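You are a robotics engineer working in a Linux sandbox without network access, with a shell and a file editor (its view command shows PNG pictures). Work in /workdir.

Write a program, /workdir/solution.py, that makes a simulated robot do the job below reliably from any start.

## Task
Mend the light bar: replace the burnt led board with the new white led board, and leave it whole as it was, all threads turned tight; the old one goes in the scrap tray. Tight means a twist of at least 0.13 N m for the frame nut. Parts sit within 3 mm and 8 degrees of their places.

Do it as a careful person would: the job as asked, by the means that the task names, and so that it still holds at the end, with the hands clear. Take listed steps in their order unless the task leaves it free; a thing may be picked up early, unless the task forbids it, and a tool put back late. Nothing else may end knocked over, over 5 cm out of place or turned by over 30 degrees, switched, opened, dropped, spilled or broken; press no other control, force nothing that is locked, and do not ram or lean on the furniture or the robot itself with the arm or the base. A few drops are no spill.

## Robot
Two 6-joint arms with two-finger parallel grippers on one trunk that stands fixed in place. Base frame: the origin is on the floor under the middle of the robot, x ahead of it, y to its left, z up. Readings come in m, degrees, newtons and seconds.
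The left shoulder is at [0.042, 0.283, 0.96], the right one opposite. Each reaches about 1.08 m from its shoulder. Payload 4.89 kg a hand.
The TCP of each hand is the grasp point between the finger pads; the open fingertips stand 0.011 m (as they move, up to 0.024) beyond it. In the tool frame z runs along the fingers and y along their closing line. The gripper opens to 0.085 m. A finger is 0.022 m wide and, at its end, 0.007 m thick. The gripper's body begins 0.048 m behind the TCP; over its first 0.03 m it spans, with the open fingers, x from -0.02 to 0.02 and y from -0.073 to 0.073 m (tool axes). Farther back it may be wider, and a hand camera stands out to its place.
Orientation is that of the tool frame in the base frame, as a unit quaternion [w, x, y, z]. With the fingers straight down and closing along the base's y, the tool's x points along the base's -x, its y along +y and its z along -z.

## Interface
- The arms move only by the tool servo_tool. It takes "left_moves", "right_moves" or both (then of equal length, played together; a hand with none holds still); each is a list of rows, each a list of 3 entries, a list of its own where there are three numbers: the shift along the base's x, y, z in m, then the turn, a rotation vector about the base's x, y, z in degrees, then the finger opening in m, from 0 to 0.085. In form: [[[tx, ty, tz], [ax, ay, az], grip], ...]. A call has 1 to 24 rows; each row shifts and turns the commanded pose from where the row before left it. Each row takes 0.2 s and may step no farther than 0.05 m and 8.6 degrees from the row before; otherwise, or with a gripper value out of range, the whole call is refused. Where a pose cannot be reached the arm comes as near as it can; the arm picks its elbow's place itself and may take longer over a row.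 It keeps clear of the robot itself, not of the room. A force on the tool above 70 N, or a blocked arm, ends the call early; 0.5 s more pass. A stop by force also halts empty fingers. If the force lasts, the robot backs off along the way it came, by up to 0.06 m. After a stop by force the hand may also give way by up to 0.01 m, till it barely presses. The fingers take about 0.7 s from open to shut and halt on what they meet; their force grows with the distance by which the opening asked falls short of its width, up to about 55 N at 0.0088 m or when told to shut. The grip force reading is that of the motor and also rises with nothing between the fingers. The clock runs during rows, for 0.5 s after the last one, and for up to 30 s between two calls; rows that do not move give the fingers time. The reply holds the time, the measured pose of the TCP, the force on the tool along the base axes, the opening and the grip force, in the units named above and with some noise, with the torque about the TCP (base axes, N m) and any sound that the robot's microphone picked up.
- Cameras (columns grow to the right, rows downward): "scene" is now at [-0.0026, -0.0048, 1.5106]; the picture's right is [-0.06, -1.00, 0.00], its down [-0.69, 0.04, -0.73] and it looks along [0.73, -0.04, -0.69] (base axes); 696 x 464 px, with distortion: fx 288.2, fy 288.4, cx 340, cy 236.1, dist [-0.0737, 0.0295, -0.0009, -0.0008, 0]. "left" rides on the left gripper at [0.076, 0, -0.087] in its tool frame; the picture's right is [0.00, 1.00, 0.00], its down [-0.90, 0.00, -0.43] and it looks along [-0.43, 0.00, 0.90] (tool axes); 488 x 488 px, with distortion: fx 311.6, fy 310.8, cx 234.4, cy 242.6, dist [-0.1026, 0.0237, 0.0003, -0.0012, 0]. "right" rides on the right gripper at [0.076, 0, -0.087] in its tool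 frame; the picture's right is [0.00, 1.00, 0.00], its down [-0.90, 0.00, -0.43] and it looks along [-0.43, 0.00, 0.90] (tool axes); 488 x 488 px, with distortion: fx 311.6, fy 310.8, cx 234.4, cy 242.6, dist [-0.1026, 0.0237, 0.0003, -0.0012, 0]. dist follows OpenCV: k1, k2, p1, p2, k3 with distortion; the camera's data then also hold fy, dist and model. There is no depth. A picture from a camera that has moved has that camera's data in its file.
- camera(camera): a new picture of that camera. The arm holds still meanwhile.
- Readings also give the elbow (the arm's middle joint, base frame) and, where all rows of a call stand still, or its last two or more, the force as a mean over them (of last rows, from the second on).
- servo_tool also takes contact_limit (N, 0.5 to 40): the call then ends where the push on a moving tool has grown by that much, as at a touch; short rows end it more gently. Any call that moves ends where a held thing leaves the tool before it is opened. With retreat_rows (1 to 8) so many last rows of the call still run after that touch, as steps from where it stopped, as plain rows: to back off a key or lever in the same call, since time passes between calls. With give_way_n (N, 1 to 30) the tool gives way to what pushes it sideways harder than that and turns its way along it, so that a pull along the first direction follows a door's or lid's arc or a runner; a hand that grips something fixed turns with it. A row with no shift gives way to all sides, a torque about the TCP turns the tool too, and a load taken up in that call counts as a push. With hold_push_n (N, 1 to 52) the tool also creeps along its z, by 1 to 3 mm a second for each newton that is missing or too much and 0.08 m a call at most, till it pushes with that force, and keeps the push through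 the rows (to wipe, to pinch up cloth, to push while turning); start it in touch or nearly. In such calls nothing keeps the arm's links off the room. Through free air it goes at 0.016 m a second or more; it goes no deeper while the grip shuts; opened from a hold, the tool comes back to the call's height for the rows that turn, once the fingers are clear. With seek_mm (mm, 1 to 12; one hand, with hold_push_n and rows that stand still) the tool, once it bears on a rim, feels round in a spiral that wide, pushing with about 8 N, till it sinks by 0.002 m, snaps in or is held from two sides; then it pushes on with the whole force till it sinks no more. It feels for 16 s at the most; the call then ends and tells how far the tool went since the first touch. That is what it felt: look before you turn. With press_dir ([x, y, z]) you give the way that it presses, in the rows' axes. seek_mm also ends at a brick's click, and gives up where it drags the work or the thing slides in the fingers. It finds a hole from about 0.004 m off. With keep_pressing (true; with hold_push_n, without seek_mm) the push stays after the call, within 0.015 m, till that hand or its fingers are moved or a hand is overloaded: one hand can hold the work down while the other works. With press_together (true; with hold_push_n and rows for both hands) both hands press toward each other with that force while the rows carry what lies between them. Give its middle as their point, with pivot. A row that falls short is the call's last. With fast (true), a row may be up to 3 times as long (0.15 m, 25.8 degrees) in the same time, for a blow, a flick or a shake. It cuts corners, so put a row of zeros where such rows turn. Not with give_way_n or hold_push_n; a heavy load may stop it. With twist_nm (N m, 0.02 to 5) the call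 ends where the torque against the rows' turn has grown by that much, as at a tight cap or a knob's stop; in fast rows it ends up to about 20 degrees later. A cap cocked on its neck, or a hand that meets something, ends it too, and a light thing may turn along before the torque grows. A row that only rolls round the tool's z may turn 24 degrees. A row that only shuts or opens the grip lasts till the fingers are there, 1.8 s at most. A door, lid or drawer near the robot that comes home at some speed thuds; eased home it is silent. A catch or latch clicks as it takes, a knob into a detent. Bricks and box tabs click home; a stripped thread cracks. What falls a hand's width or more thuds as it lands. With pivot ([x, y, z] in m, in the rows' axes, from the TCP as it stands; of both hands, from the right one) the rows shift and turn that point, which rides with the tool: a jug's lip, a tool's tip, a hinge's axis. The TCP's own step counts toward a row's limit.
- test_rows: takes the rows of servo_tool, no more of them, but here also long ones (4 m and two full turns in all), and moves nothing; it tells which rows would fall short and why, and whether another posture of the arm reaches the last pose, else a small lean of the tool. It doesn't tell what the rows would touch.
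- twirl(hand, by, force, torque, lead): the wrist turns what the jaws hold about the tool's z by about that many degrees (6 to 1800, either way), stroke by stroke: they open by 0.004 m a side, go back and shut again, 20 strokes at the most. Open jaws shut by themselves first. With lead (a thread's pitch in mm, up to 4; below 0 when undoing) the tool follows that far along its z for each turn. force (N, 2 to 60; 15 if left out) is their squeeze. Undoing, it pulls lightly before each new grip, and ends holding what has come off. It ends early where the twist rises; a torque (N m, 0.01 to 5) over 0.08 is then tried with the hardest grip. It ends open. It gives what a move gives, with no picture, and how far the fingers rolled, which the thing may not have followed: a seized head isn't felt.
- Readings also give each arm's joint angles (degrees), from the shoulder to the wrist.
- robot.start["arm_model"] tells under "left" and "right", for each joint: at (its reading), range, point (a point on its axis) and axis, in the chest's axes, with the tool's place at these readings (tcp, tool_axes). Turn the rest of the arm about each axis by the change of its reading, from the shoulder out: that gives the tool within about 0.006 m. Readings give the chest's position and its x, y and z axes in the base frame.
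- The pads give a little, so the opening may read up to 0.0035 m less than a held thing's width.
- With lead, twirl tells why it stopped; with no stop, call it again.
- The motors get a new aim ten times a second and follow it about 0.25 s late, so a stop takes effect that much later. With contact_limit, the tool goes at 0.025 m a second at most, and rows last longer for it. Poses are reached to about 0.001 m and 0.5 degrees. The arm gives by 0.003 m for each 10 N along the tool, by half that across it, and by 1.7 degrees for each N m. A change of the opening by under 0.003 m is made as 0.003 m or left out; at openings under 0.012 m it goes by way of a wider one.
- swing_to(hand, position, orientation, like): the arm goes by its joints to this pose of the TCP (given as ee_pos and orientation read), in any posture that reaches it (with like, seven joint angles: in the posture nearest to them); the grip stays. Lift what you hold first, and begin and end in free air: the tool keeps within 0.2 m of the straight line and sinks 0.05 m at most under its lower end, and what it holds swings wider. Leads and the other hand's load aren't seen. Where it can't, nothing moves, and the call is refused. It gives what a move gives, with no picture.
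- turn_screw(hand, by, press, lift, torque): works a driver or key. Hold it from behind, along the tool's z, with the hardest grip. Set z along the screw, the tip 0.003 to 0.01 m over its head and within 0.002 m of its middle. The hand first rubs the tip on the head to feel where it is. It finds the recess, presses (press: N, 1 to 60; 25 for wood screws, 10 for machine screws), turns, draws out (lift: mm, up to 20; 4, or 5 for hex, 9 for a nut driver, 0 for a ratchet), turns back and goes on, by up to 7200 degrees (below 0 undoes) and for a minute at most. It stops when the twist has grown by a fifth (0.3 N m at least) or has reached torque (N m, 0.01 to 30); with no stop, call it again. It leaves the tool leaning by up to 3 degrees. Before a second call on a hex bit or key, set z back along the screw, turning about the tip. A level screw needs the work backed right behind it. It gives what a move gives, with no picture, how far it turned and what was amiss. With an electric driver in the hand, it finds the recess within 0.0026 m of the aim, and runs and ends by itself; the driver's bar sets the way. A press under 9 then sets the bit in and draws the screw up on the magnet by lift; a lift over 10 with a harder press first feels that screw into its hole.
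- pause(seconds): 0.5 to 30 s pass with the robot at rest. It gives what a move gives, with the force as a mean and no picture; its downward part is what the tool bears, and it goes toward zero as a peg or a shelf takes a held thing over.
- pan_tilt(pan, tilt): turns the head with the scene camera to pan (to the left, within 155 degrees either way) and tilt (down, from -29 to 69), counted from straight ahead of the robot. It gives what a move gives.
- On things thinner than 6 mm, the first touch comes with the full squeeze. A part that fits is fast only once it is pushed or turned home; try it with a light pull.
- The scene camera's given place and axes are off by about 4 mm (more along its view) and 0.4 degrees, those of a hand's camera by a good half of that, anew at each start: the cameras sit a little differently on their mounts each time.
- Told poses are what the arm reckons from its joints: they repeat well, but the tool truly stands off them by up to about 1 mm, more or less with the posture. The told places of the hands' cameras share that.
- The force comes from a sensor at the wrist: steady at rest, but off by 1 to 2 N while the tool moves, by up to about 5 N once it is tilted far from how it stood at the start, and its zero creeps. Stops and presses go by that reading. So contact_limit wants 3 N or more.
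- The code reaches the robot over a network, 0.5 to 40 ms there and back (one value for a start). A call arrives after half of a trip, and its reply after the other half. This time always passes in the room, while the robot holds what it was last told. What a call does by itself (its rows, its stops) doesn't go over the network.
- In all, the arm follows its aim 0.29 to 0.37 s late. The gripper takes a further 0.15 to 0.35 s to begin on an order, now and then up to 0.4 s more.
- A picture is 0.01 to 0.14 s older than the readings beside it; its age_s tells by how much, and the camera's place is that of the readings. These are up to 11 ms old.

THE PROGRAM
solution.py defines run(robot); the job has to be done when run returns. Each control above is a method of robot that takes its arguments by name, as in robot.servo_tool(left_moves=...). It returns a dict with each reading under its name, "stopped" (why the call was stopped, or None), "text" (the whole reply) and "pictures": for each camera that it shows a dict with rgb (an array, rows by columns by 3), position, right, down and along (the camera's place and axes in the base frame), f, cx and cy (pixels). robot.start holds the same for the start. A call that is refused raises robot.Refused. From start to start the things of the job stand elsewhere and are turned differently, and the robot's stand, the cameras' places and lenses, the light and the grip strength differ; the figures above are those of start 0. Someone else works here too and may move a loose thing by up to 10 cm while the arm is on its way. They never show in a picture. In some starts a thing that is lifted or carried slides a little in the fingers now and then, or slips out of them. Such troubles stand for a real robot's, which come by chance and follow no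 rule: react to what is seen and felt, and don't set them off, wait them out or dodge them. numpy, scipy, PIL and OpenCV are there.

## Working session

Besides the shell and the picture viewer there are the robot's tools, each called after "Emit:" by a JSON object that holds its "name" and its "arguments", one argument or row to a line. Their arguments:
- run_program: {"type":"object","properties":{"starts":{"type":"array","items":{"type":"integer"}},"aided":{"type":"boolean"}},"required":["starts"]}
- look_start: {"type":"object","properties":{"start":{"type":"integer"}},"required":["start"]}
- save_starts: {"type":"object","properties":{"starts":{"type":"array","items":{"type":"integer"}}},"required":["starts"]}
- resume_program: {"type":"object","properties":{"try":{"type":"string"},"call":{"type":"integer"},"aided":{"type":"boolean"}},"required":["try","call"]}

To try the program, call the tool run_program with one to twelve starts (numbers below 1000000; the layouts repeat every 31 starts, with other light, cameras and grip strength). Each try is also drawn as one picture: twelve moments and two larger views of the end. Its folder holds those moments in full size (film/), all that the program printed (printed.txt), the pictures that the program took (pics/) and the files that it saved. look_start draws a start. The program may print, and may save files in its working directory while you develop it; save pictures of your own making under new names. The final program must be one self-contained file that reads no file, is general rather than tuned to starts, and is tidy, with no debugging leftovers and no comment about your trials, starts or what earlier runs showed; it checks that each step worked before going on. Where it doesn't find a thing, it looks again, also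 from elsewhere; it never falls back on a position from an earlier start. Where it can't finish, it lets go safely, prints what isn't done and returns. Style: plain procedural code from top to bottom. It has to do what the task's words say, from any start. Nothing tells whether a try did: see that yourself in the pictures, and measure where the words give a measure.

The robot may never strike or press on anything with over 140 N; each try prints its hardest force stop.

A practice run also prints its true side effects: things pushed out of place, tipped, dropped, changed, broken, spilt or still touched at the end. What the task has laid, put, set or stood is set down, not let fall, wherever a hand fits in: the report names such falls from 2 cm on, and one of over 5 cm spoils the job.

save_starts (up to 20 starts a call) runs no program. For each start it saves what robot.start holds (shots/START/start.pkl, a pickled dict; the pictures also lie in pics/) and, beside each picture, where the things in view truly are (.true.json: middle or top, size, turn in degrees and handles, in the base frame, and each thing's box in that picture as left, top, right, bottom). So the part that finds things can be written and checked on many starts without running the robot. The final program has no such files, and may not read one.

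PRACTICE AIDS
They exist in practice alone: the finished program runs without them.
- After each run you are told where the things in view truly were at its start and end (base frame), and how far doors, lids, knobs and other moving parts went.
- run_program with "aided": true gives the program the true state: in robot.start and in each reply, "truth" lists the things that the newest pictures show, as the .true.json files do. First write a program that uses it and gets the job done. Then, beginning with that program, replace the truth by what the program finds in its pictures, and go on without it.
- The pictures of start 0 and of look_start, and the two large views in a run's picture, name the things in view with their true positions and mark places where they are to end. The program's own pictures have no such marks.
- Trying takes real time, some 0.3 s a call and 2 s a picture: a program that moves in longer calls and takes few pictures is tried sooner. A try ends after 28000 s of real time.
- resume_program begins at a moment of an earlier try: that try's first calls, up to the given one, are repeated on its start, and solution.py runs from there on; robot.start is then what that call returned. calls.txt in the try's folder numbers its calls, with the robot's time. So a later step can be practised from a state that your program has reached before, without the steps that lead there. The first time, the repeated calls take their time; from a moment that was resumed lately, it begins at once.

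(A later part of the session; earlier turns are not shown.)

View /workdir/a.png

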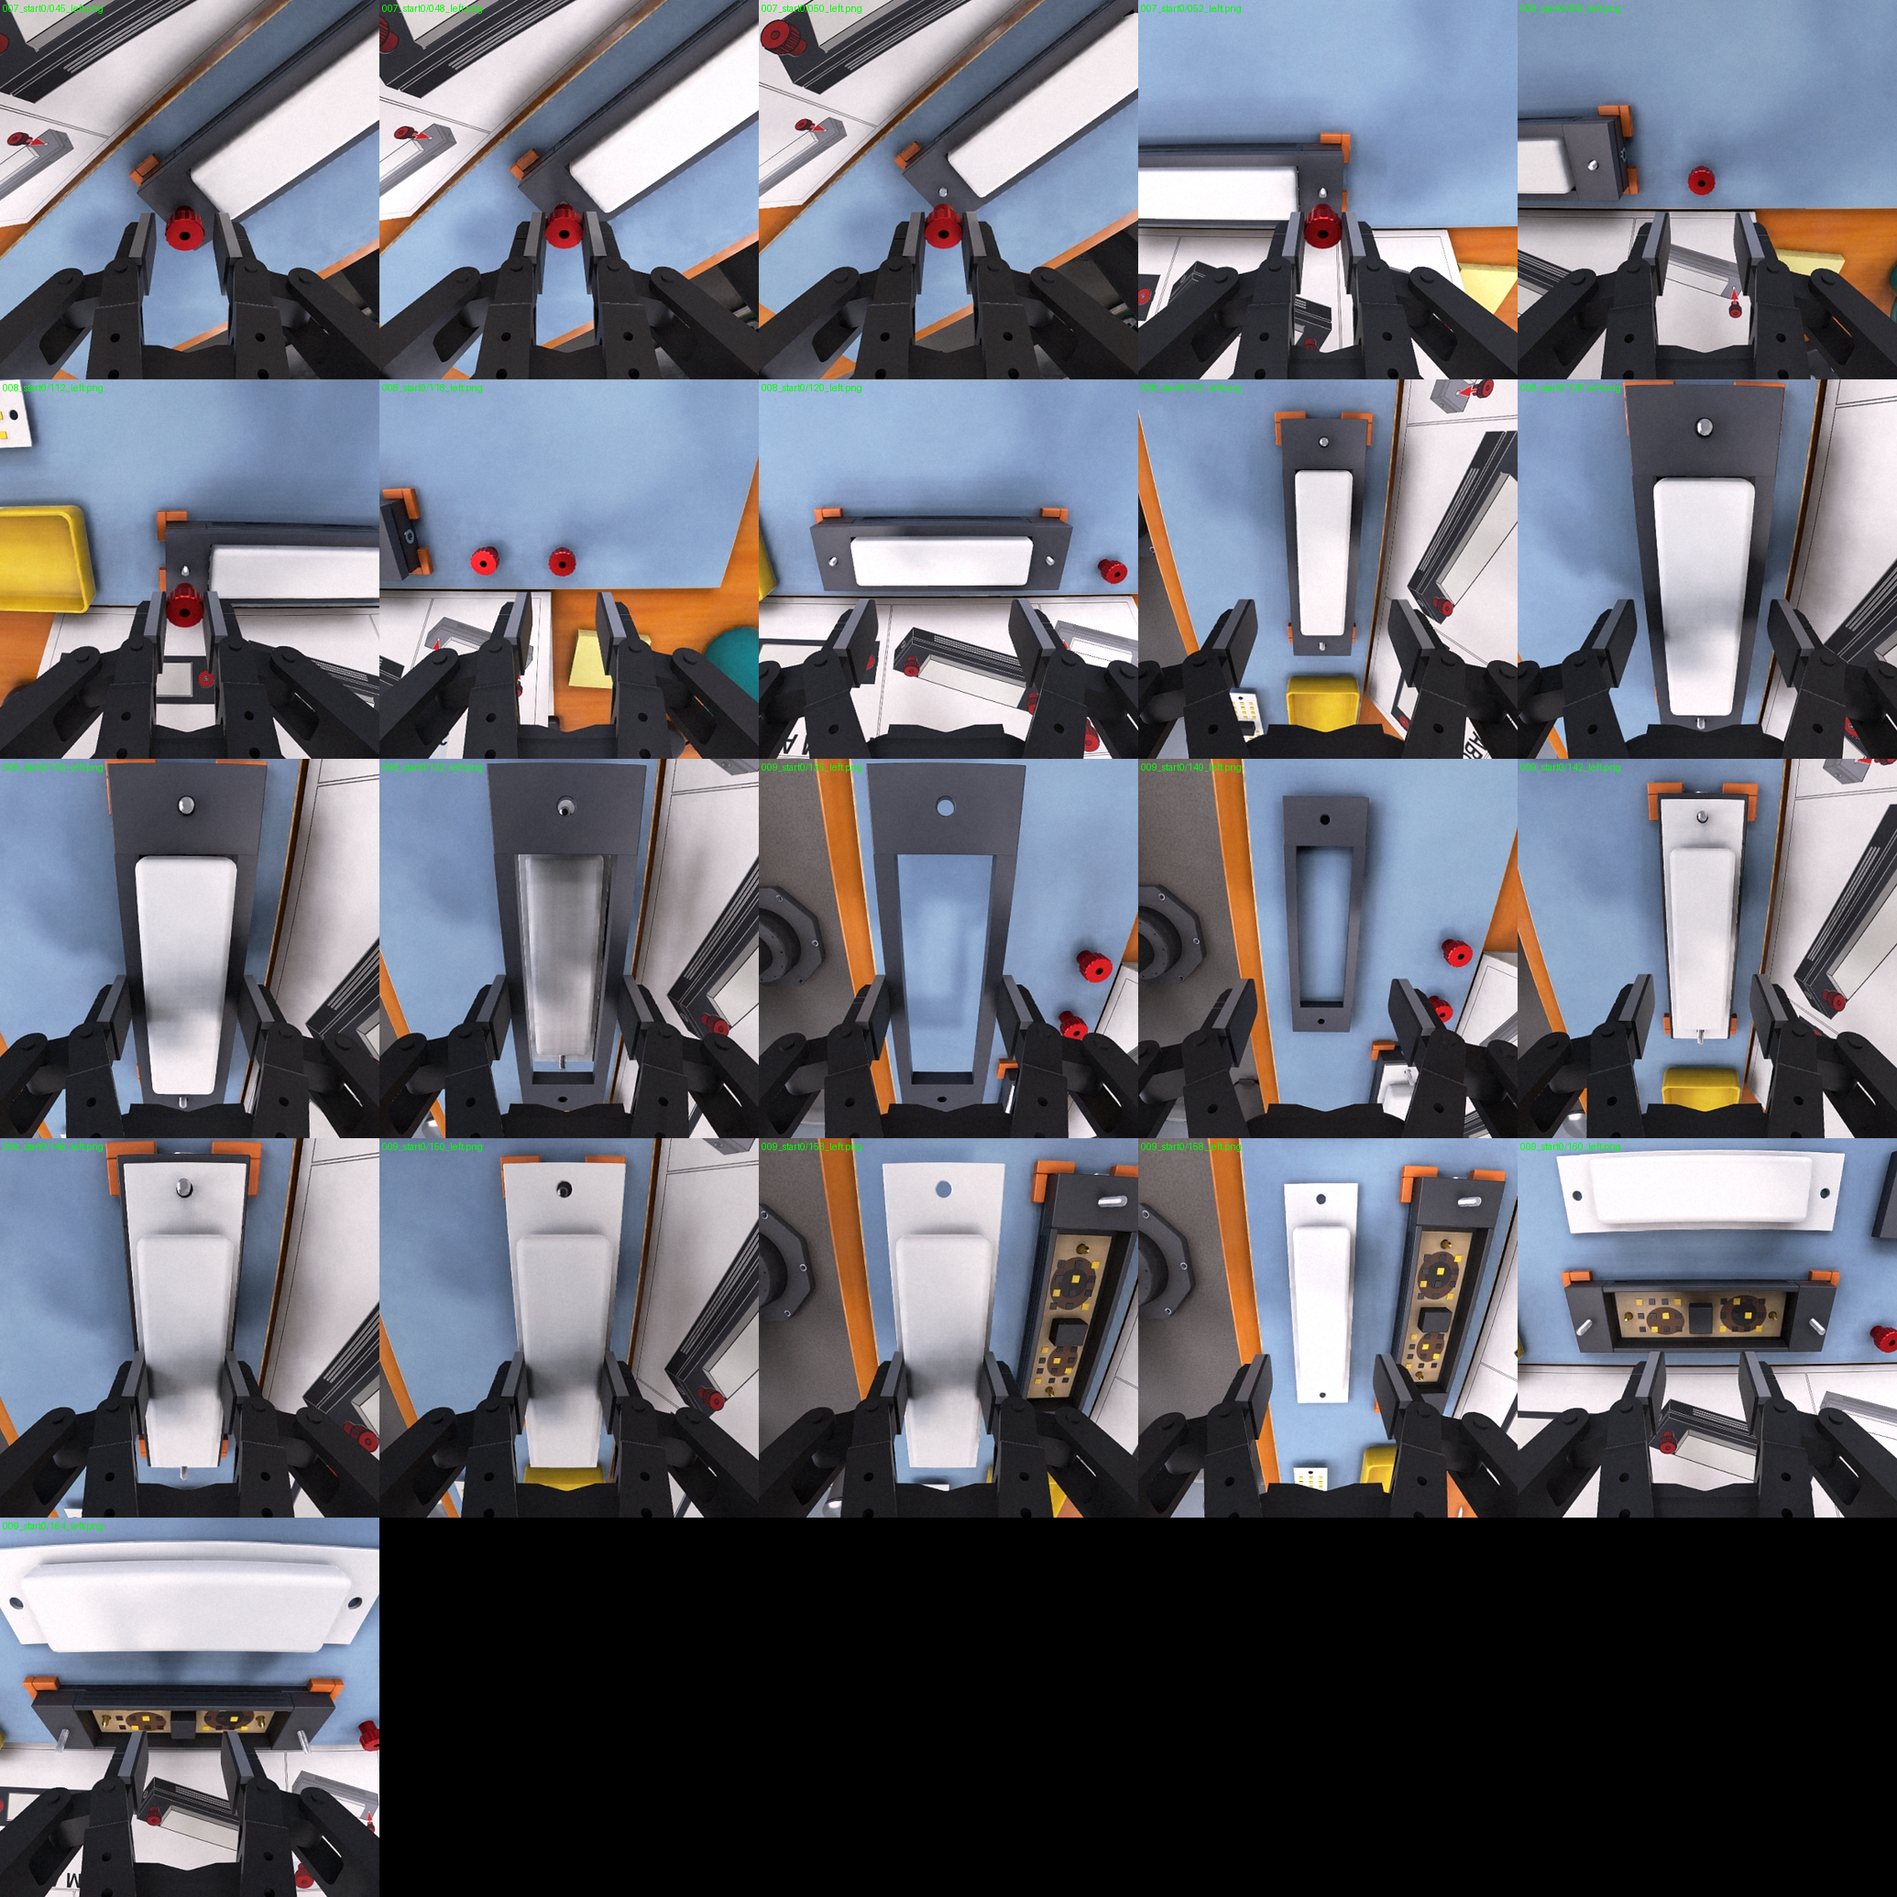

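View /workdir/b.png

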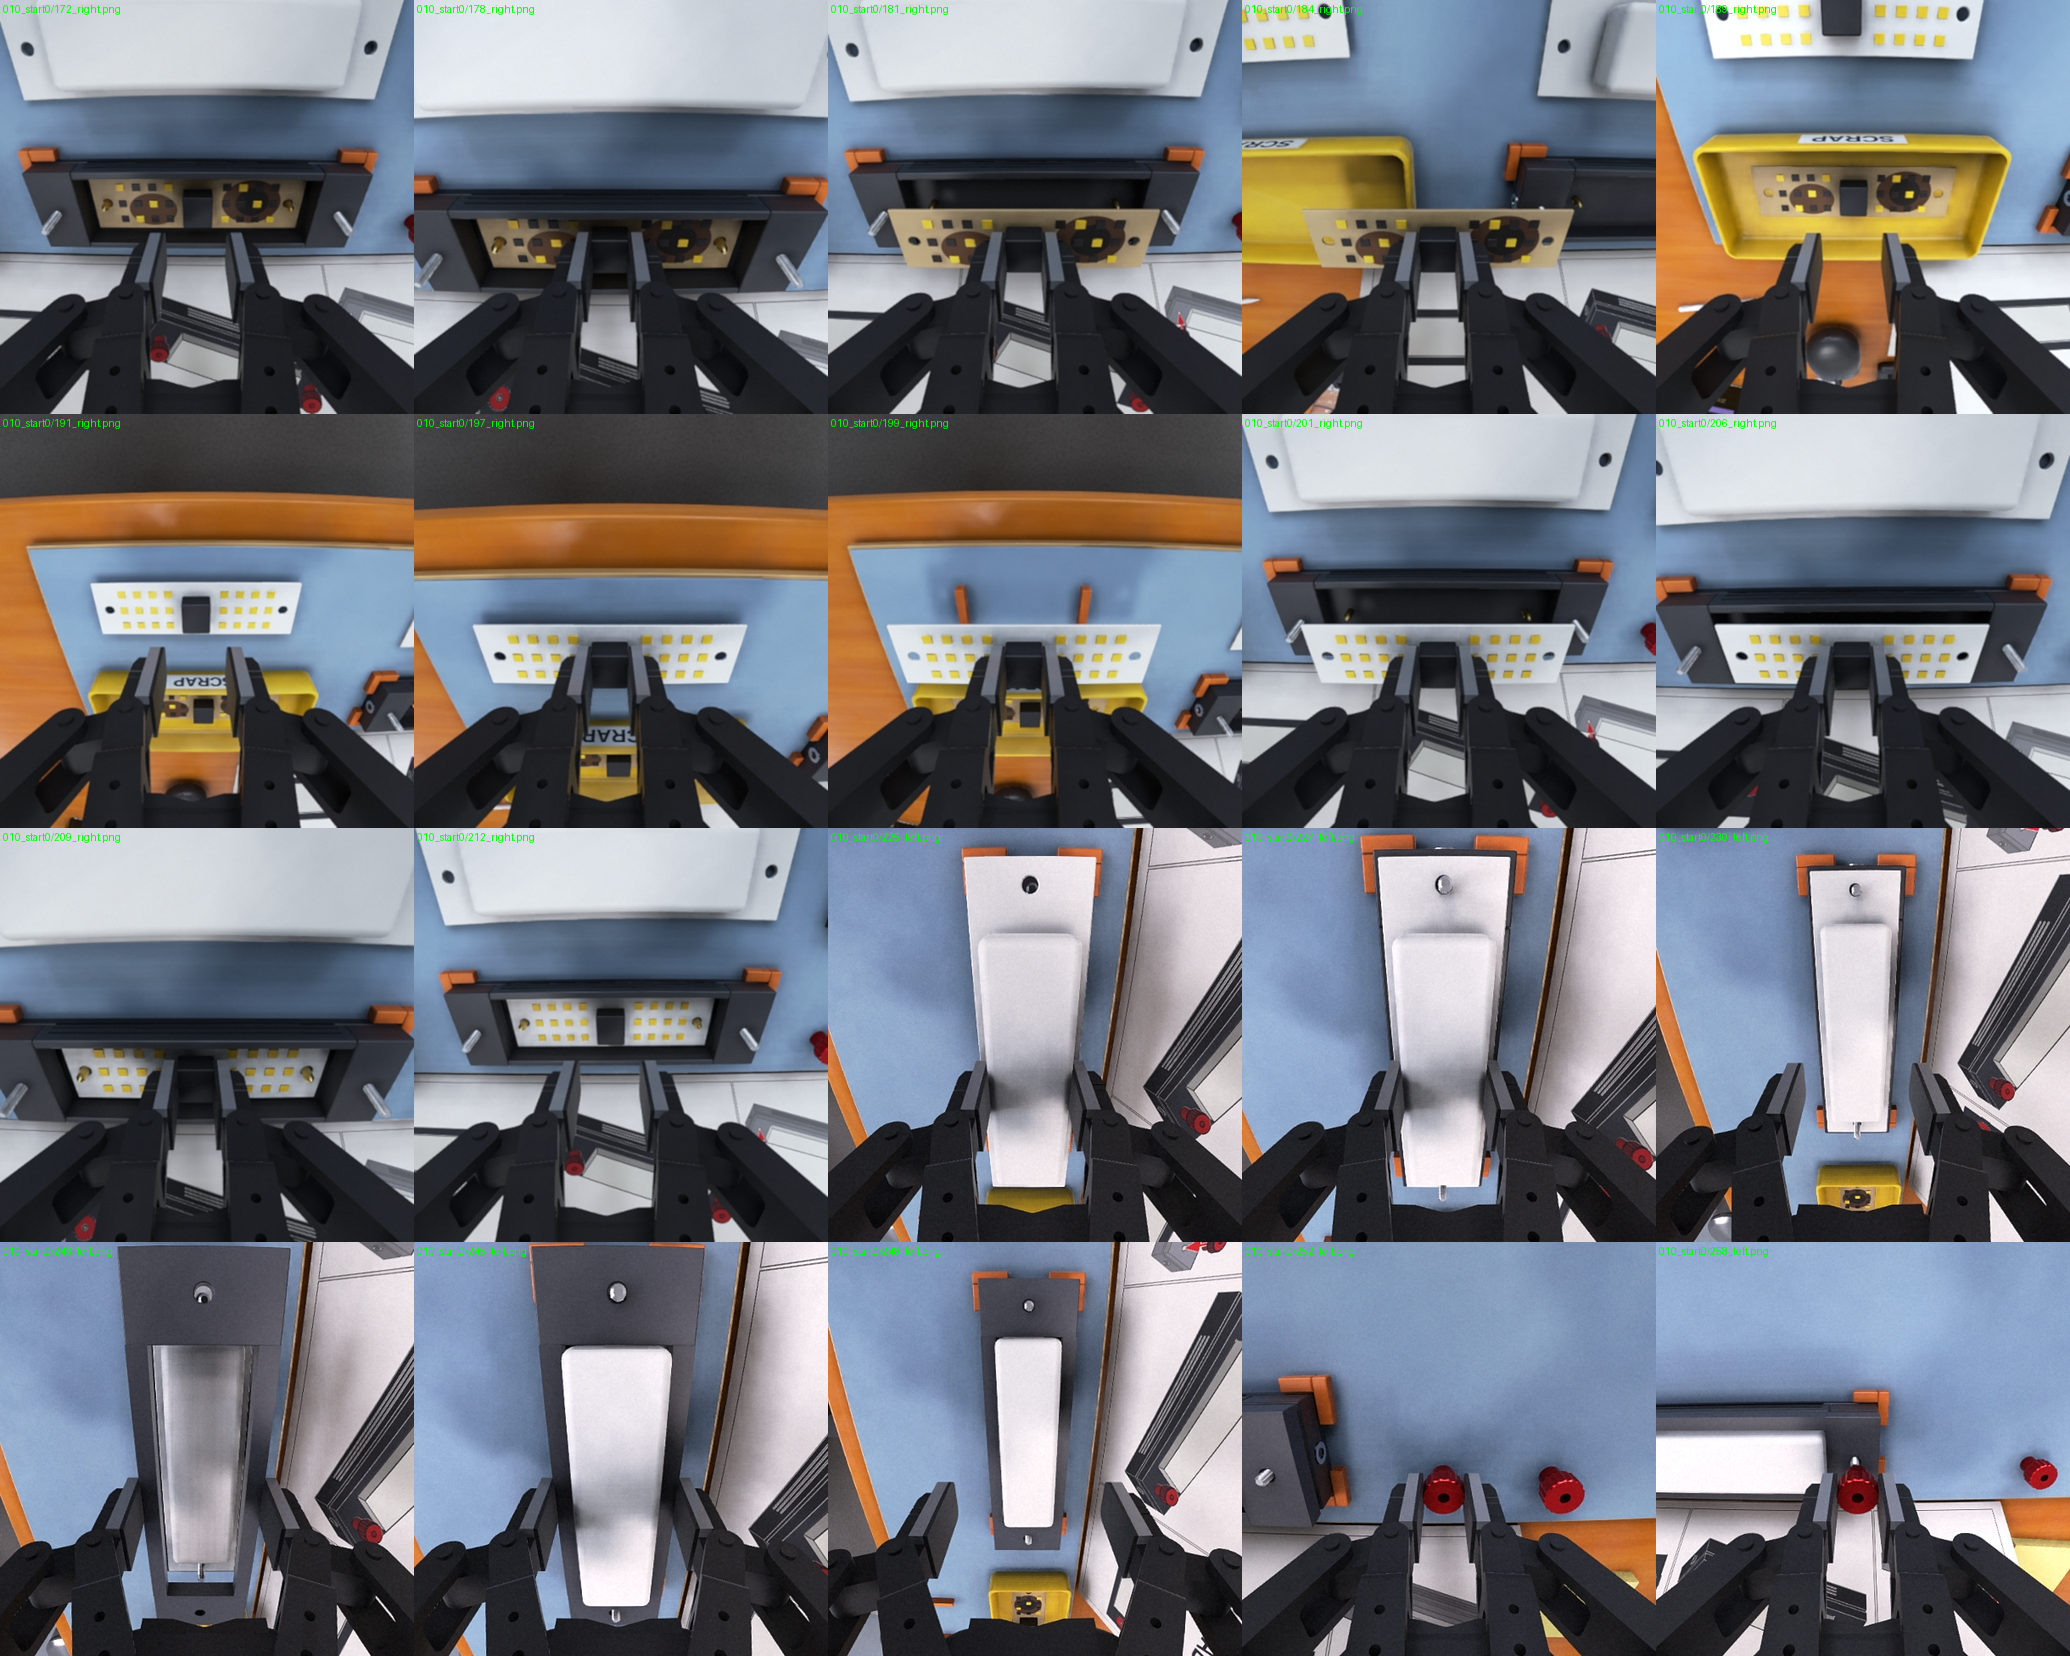

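```bash
cd /workdir && cat > ds.py <<'E'
import pickle,glob,json,numpy as np
from PIL import Image
def load(s): return pickle.load(open(f'runs/016_start{s}/data.pkl','rb'))
STARTS=[0,1,5,14,21,27,28,22]
def picfile(f):
    j=json.load(open(f.replace('.png','.json')))
    j['rgb']=np.array(Image.open(f).convert('RGB'))
    return j
def sheet(ims,cols,out,sc=1):
    import cv2
    ims=[cv2.resize(i,None,fx=sc,fy=sc,interpolation=cv2.INTER_AREA if sc<1 else cv2.INTER_CUBIC) if sc!=1 else i for i in ims]
    h=max(i.shape[0] for i in ims); w=max(i.shape[1] for i in ims)
    rows=(len(ims)+cols-1)//cols
    M=np.zeros((h*rows,w*cols,3),np.uint8)
    for k,i in enumerate(ims): M[(k//cols)*h:(k//cols)*h+i.shape[0],(k%cols)*w:(k%cols)*w+i.shape[1]]=i
    Image.fromarray(M).save(out)
E
python3 - <<'E'
from ds import *
import cv2
ims=[]
for s in STARTS:
    D=load(s)['D']
    for i in (2,15): ims.append(D[i]['pic']['rgb'][200:,:])
sheet(ims,4,'a.png',0.9)
d=load(0)
a=d['D'][2]['pic']['rgb']; b=d['D'][3]['pic']['rgb']
g=lambda x:(255*(x/255.)**0.6).astype(np.uint8)
sheet([g(a[270:430,40:200]),g(b[250:410,110:270])],2,'b.png',5)
print(json.dumps(d['start']['arm_model'],default=lambda x:x.tolist())[:1500])
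print(open('runs/016_start0/pics/008_left.json').read())
for s in STARTS: 
    st=load(s)['start']; print(s,st['chest position'],st['chest axes'][0],st['left_ee_pos'],st['right_ee_pos'],st['head pan, tilt'])
E
```

```text
{"left": {"at": [7.69, -1.67, 0.01, 99.53, 97.89, 90.01, 7.62], "range": [[-170.0, 170.0], [-95.0, 112.0], [0.0, 0.0], [2.0, 164.0], [-66.0, 273.0], [-170.0, 170.0], [-175.0, 175.0]], "point": [[0.06, 0.42, 0.0], [0.0415, 0.2832, 0.0], [0.0415, 0.2832, 0.0], [0.0468, 0.4147, 0.4248], [0.4316, 0.3628, 0.3712], [0.4146, 0.2369, 0.3712], [0.5138, 0.2236, 0.2712]], "axis": [[0.0, 0.0, -1.0], [0.1337, 0.991, 0.0], [0.0, 0.0, 0.0], [0.1337, 0.991, 0.0], [-0.1337, -0.991, 0.0], [0.991, -0.1337, 0.0005], [-0.0005, -0.0001, 1.0]], "slides": [false, false, false, false, false, false, false], "tcp": [0.5139, 0.2236, 0.1292], "tool_axes": [[-1.0, 0.0012, -0.0005], [0.0012, 1.0, 0.0001], [0.0005, 0.0001, -1.0]]}, "right": {"at": [1.91, 10.74, 0.0, 87.3, 98.04, 89.99, 1.94], "range": [[-170.0, 170.0], [-95.0, 112.0], [0.0, 0.0], [2.0, 164.0], [-66.0, 273.0], [-170.0, 170.0], [-175.0, 175.0]], "point": [[0.06, -0.42, 0.0], [0.0554, -0.2821, 0.0], [0.0554, -0.2821, 0.0], [0.1389, -0.4104, 0.4176], [0.5268, -0.3974, 0.3627], [0.5226, -0.2705, 0.3627], [0.6226, -0.2671, 0.2627]], "axis": [[0.0, 0.0, 1.0], [-0.0334, 0.9994, 0.0], [0.0, 0.0, 0.0], [-0.0334, 0.9994, 0.0], [0.0334, -0.9994, 0.0], [-0.9994, -0.0334, -0.0001], [0.0001, 0.0001, -1.0]], "slides": [false, false, false, false, false, false, false], "tcp": [0.6226, -0.2671, 0.1207], "tool_axes": [[-1.0, 0.0004, -0.0001], [0.0004, 1.0, 0.0001], [0.0001, 0.0001, -1.0]]}}
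{"position": [0.6468, 0.3409, 0.9167], "right": [0.0031, 1.0, -0.0028], "down": [0.9532, -0.002, 0.3023], "along": [0.3023, -0.0037, -0.9532], "f": 311.6, "cx": 234.4, "cy": 242.6, "fy": 310.8, "dist": [-0.1026, 0.0237, 0.0003, -0.0012, 0], "model": "radial", "age_s": 0.04}
0 [-0.0, 0.0001, 0.96] [1.0, -0.0002, 0.0] [0.5141, 0.2236, 1.0891] [0.6226, -0.2669, 1.0807] [-3.3, 43.4]
1 [0.0002, 0.0001, 0.9599] [1.0, -0.0002, 0.0] [0.527, 0.1902, 1.0514] [0.5488, -0.2529, 1.0936] [-7.8, 44.7]
5 [-0.0001, 0.0, 0.9599] [1.0, -0.0002, 0.0] [0.5432, 0.2833, 1.033] [0.5519, -0.0962, 1.1013] [6.9, 44.1]
14 [-0.0001, -0.0001, 0.9599] [1.0, -0.0002, 0.0] [0.5897, 0.2831, 1.0032] [0.5314, -0.179, 1.0939] [0.0, 38.6]
21 [0.0001, 0.0001, 0.9599] [1.0, -0.0002, 0.0] [0.5312, 0.1808, 1.0686] [0.6361, -0.3486, 1.0318] [-8.0, 43.3]
27 [0.0, 0.0002, 0.96] [1.0, -0.0002, 0.0] [0.5233, 0.2028, 1.1016] [0.5499, -0.2392, 1.0181] [8.4, 37.3]
28 [-0.0001, 0.0001, 0.9599] [1.0, -0.0002, 0.0] [0.5614, 0.3311, 1.0368] [0.5933, -0.1523, 1.0588] [0.8, 43.5]
22 [-0.0002, 0.0, 0.96] [1.0, -0.0002, 0.0] [0.5279, 0.3746, 1.0322] [0.5355, -0.1653, 1.0968] [-0.1, 46.3]
```

View /workdir/a.png

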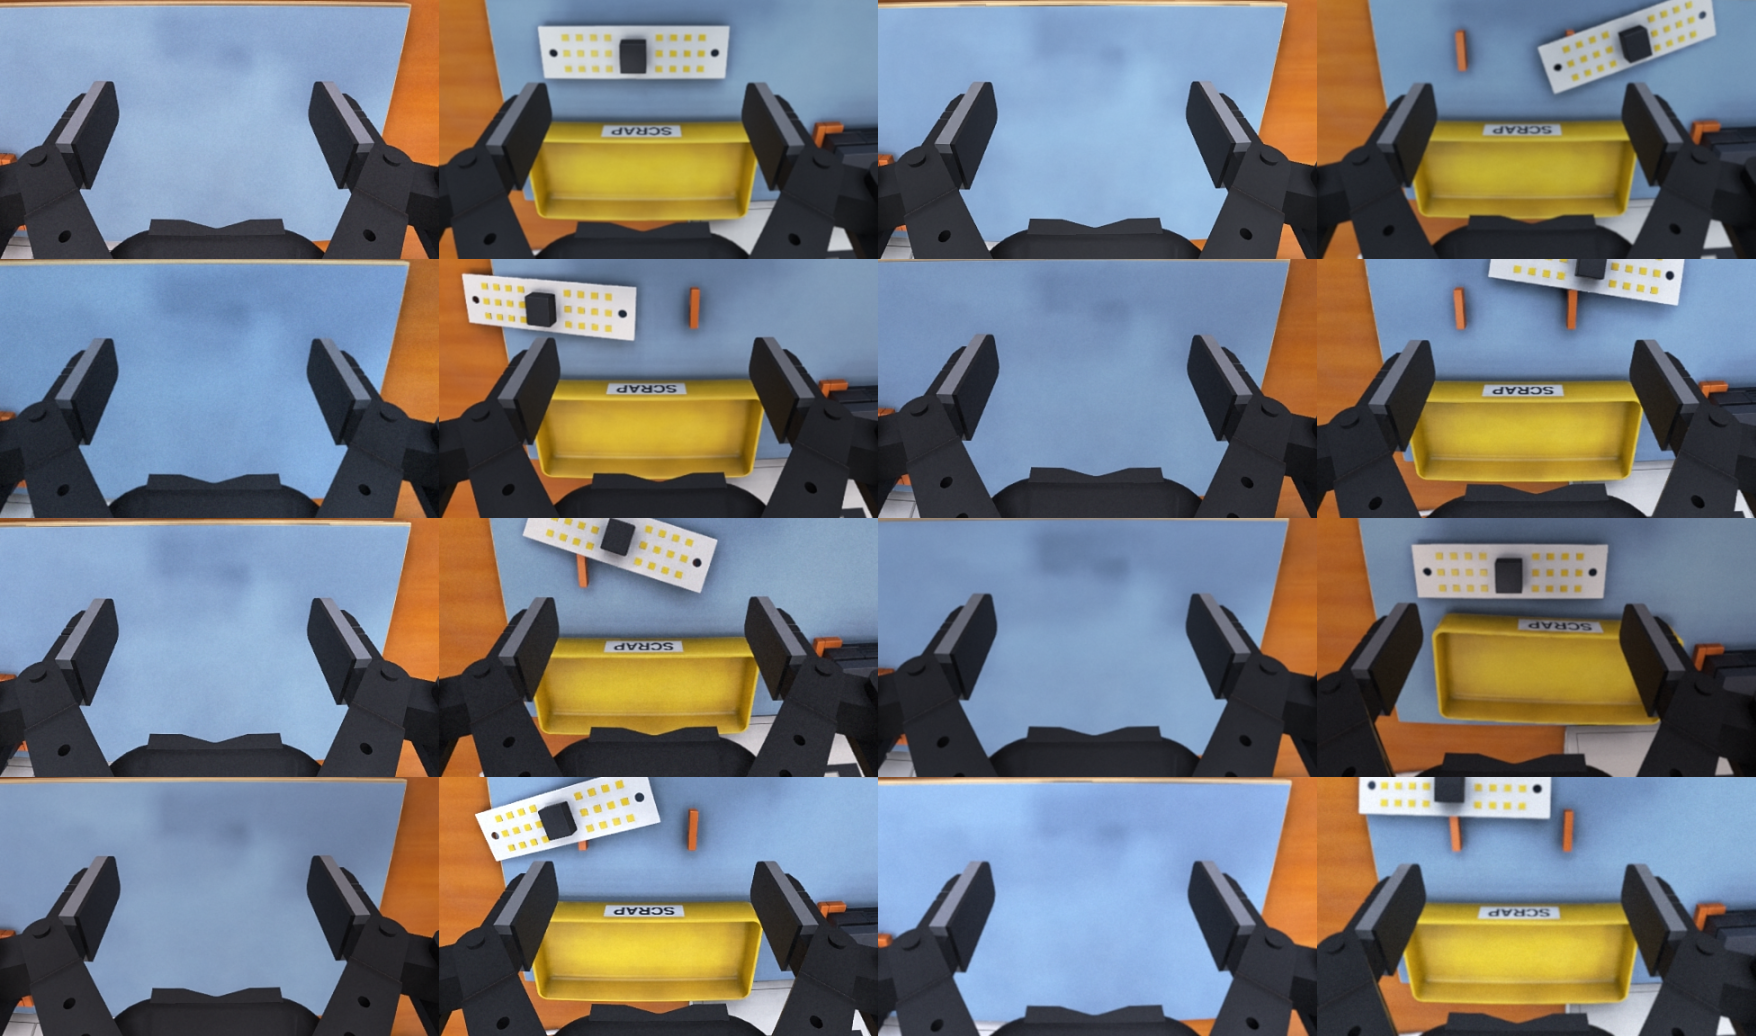

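View /workdir/b.png

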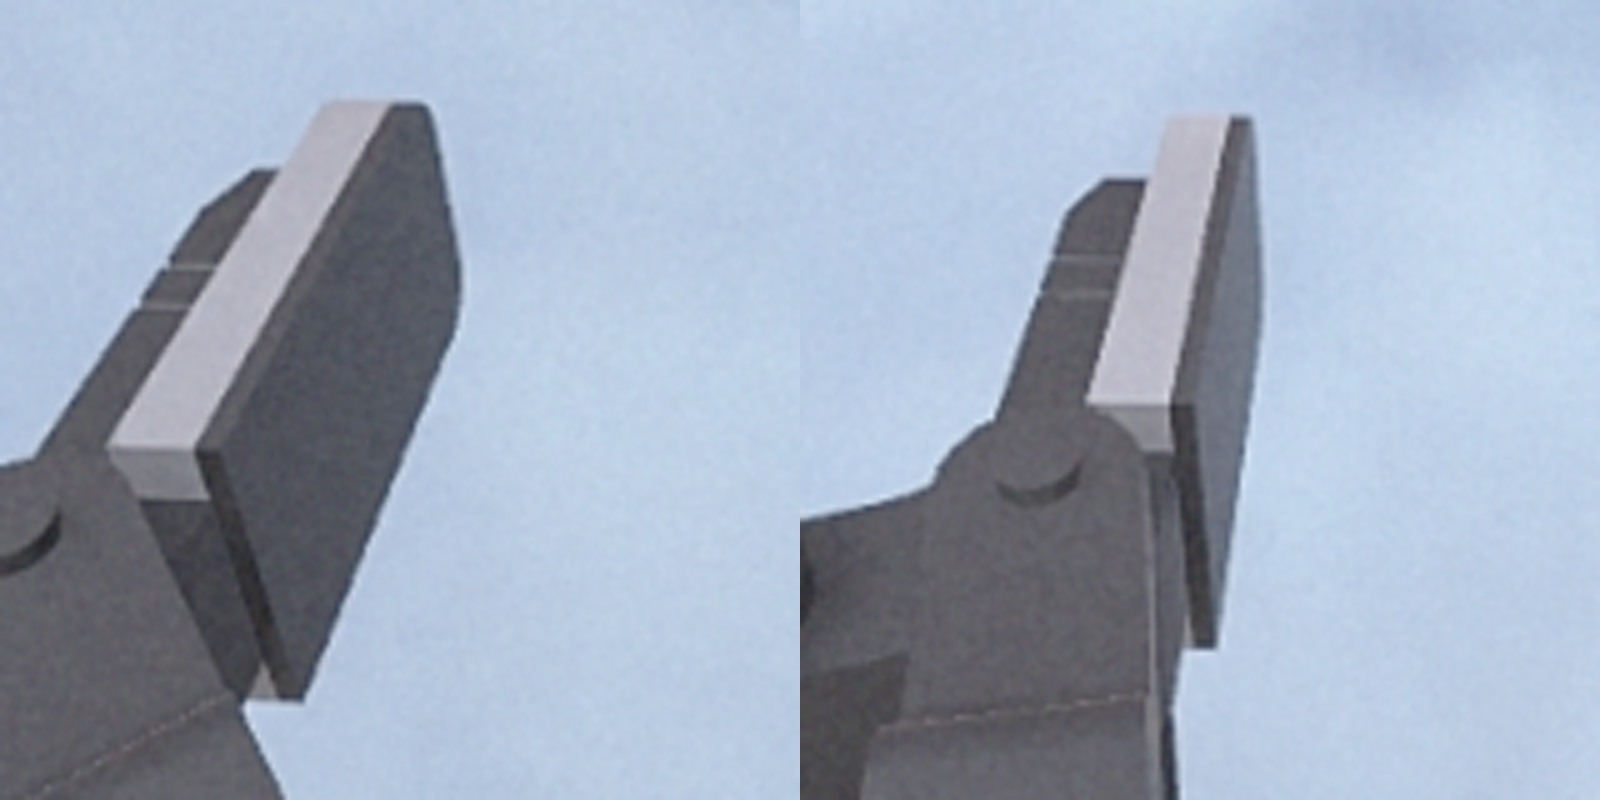

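```bash
cd /workdir && python3 - <<'E'
from ds import *
from scipy.spatial.transform import Rotation as Rot
np.set_printoptions(precision=2,suppress=True,linewidth=150)
for s in STARTS[:4]:
    out={'left':[],'right':[]}
    for x in load(s)['D'][1:]:
        h=x['cam']; r=x['read']; p=x['pic']
        R=Rot.from_quat(r[h+'_orientation'],scalar_first=True).as_matrix()
        A=np.c_[p['right'],p['down'],p['along']]
        out[h].append(np.r_[R.T@(p['position']-r[h+'_ee_pos'])*1000,Rot.from_matrix(R.T@A).as_euler('xyz',degrees=True)])
    for h in out: print(s,h,np.mean(out[h],0),np.std(out[h],0))
E
python3 - <<'E'
import sys; sys.path.insert(0,'/workdir')
from ds import *
import os; os.chdir('/workdir')
g=lambda x:(255*(x/255.)**0.7).astype(np.uint8)
L=lambda f:g(np.array(Image.open(f).convert('RGB')))
sheet([L('runs/009_start0/pics/160_left.png')[140:300,10:420],L('runs/009_start0/pics/158_left.png')[20:180,60:470],L('runs/010_start0/pics/252_left.png')[150:310,0:410]],1,'a.png',3.5)
E
```

```text
0 left [ 75.52   0.06 -86.98 -25.45  -0.    90.  ] [0.17 0.23 0.23 0.04 0.07 0.05]
0 right [ 76.32  -0.19 -87.51 -25.47  -0.08  89.98] [0.22 0.42 0.15 0.05 0.03 0.04]
1 left [ 75.75  -0.21 -86.86 -25.39  -0.04  90.01] [0.19 0.2  0.15 0.09 0.1  0.04]
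1 right [ 75.19   1.07 -87.63 -25.39  -0.06  90.03] [0.59 0.49 0.17 0.05 0.09 0.03]
5 left [ 75.62   0.15 -86.89 -25.5    0.03  90.05] [0.2  0.17 0.15 0.05 0.05 0.03]
5 right [ 76.09  -0.9  -87.72 -25.47   0.04  90.04] [0.46 0.5  0.16 0.03 0.04 0.05]
14 left [ 75.9   -0.06 -86.87 -25.49   0.    89.99] [0.16 0.27 0.15 0.04 0.06 0.05]
14 right [ 74.86   0.67 -87.44 -25.45   0.04  89.96] [0.54 0.33 0.2  0.05 0.02 0.04]
```

View /workdir/a.png

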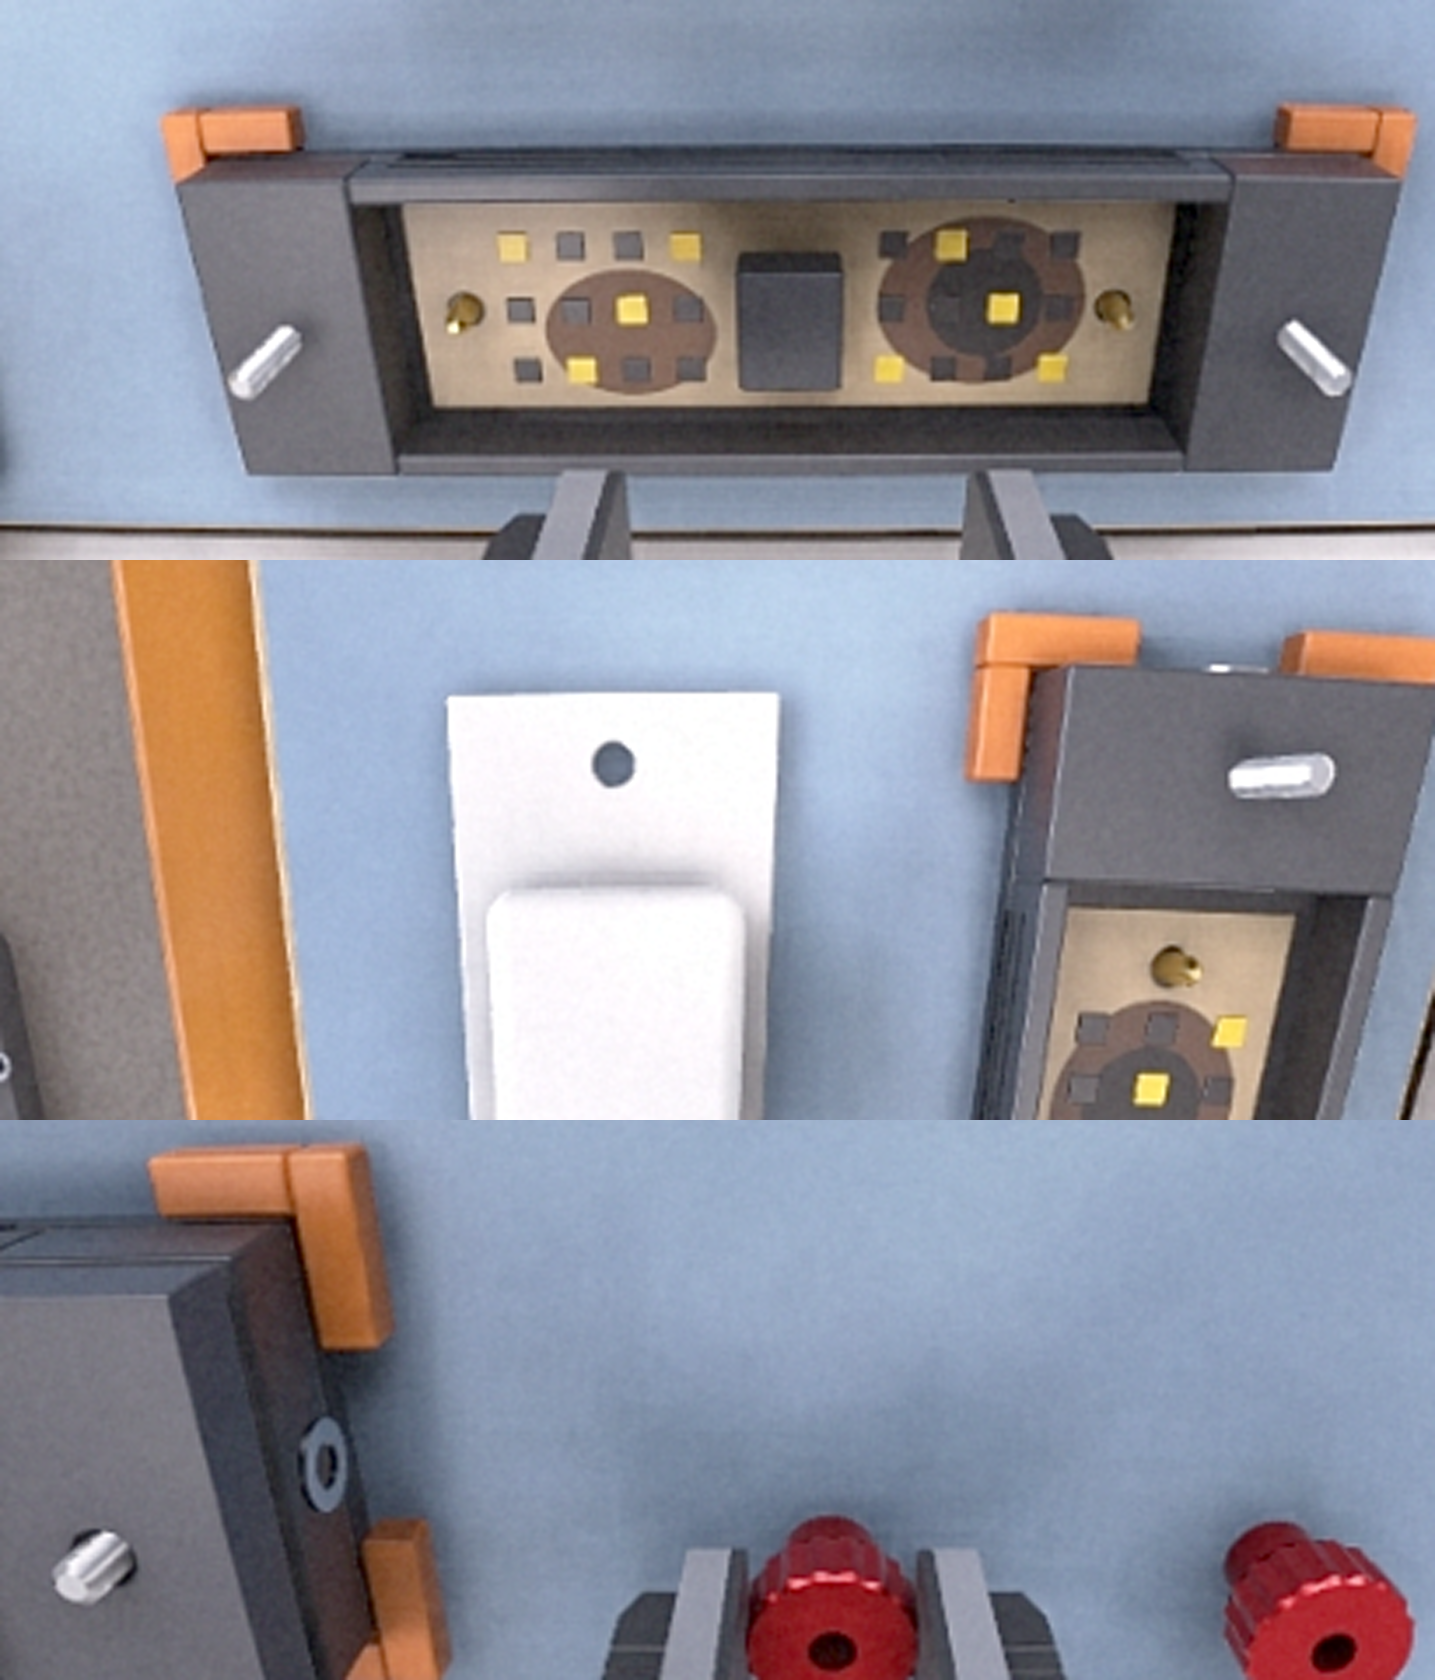

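```bash
mkdir -p /workdir/src && cd /workdir
cat > src/a_geom.py <<'E'
import cv2
import numpy as np
from scipy import ndimage
from scipy.spatial.transform import Rotation

# ---------------------------------------------------------------- poses (4 x 4 matrices)

UP = np.array([0.0, 0.0, 1.0])


def shift(x=0.0, y=0.0, z=0.0):
    pose = np.eye(4)
    pose[:3, 3] = x, y, z
    return pose


def turn(x=0.0, y=0.0, z=0.0):
    """The pose that turns by a rotation vector given in degrees."""
    pose = np.eye(4)
    pose[:3, :3] = Rotation.from_rotvec([x, y, z], degrees=True).as_matrix()
    return pose


def inverse(pose):
    return np.linalg.inv(pose)


def carry(pose, points):
    return np.asarray(points) @ pose[:3, :3].T + pose[:3, 3]


def turn_between(a, b):
    """The rotation vector in degrees, in base axes, that turns pose a into pose b."""
    return Rotation.from_matrix(b[:3, :3] @ a[:3, :3].T).as_rotvec(degrees=True)


def heading(pose):
    return np.degrees(np.arctan2(pose[1, 0], pose[0, 0]))


def tilt(pose):
    return np.degrees(np.arccos(np.clip(pose[2, 2], -1, 1)))


def gap(a, b):
    return np.linalg.norm(a[:3, 3] - b[:3, 3])


def tip_length(opening):
    """How far the fingertips stand beyond the TCP."""
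    return np.interp(opening, [0.02, 0.03, 0.04, 0.056, 0.07, 0.085],
                     [0.0244, 0.0239, 0.0228, 0.0200, 0.0165, 0.011])


E
cat > t1.py <<'E'
exec(open('src/a_geom.py').read())
from ds import *
np.set_printoptions(precision=2,suppress=True,linewidth=170)
MOUNT0=shift(0.0757,0,-0.0869)@turn(0,0,90)@turn(-25.46,0,0)
def toolpose(r,h):
    T=shift(*r[h+'_ee_pos']); T[:3,:3]=Rotation.from_quat(r[h+'_orientation'],scalar_first=True).as_matrix(); return T
def rectify(pic,T,z,x0,x1,y0,y1,res=0.0001):
    xs=np.arange(x0,x1,res); ys=np.arange(y0,y1,res)
    X,Y=np.meshgrid(xs,ys); P=np.stack([X,Y,0*X+z],-1).reshape(-1,3)
    q=carry(inverse(T),P)
    K=np.array([[pic['f'],0,pic['cx']],[0,pic['fy'],pic['cy']],[0,0,1]])
    uv=cv2.projectPoints(q,np.zeros(3),np.zeros(3),K,np.array(pic['dist'],float))[0].reshape(X.shape+(2,)).astype(np.float32)
    return cv2.remap(pic['rgb'],uv,None,cv2.INTER_CUBIC)
def told(p):
    T=shift(*p['position']); T[:3,:3]=np.c_[p['right'],p['down'],p['along']]; return T
if __name__=='__main__':
    ims=[]
    def grid(im,x0,y0,res):
        im=(255*(im/255.)**0.7).astype(np.uint8)
        for k in range(-200,200,10):
            u=int(round((k/1000-x0)/res)); v=int(round((k/1000-y0)/res))
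            if 0<=u<im.shape[1]: im[::4,u]=(0,255,0)
            if 0<=v<im.shape[0]: im[v,::4]=(0,255,0)
        return im
    B=shift(.82,.09,0)@turn(0,0,90)
    for f,z in (('runs/009_start0/pics/160_left.png',.768),('runs/009_start0/pics/160_left.png',.78),('runs/008_start0/pics/122_left.png',.793)):
        p=picfile(f); ims.append(grid(rectify(p,inverse(B)@told(p),z,-.11,.11,-.033,.033,0.000125),-.11,-.033,0.000125))
    sheet(ims,1,'a.png')
E
python3 t1.py
```

```text
(no output)
```

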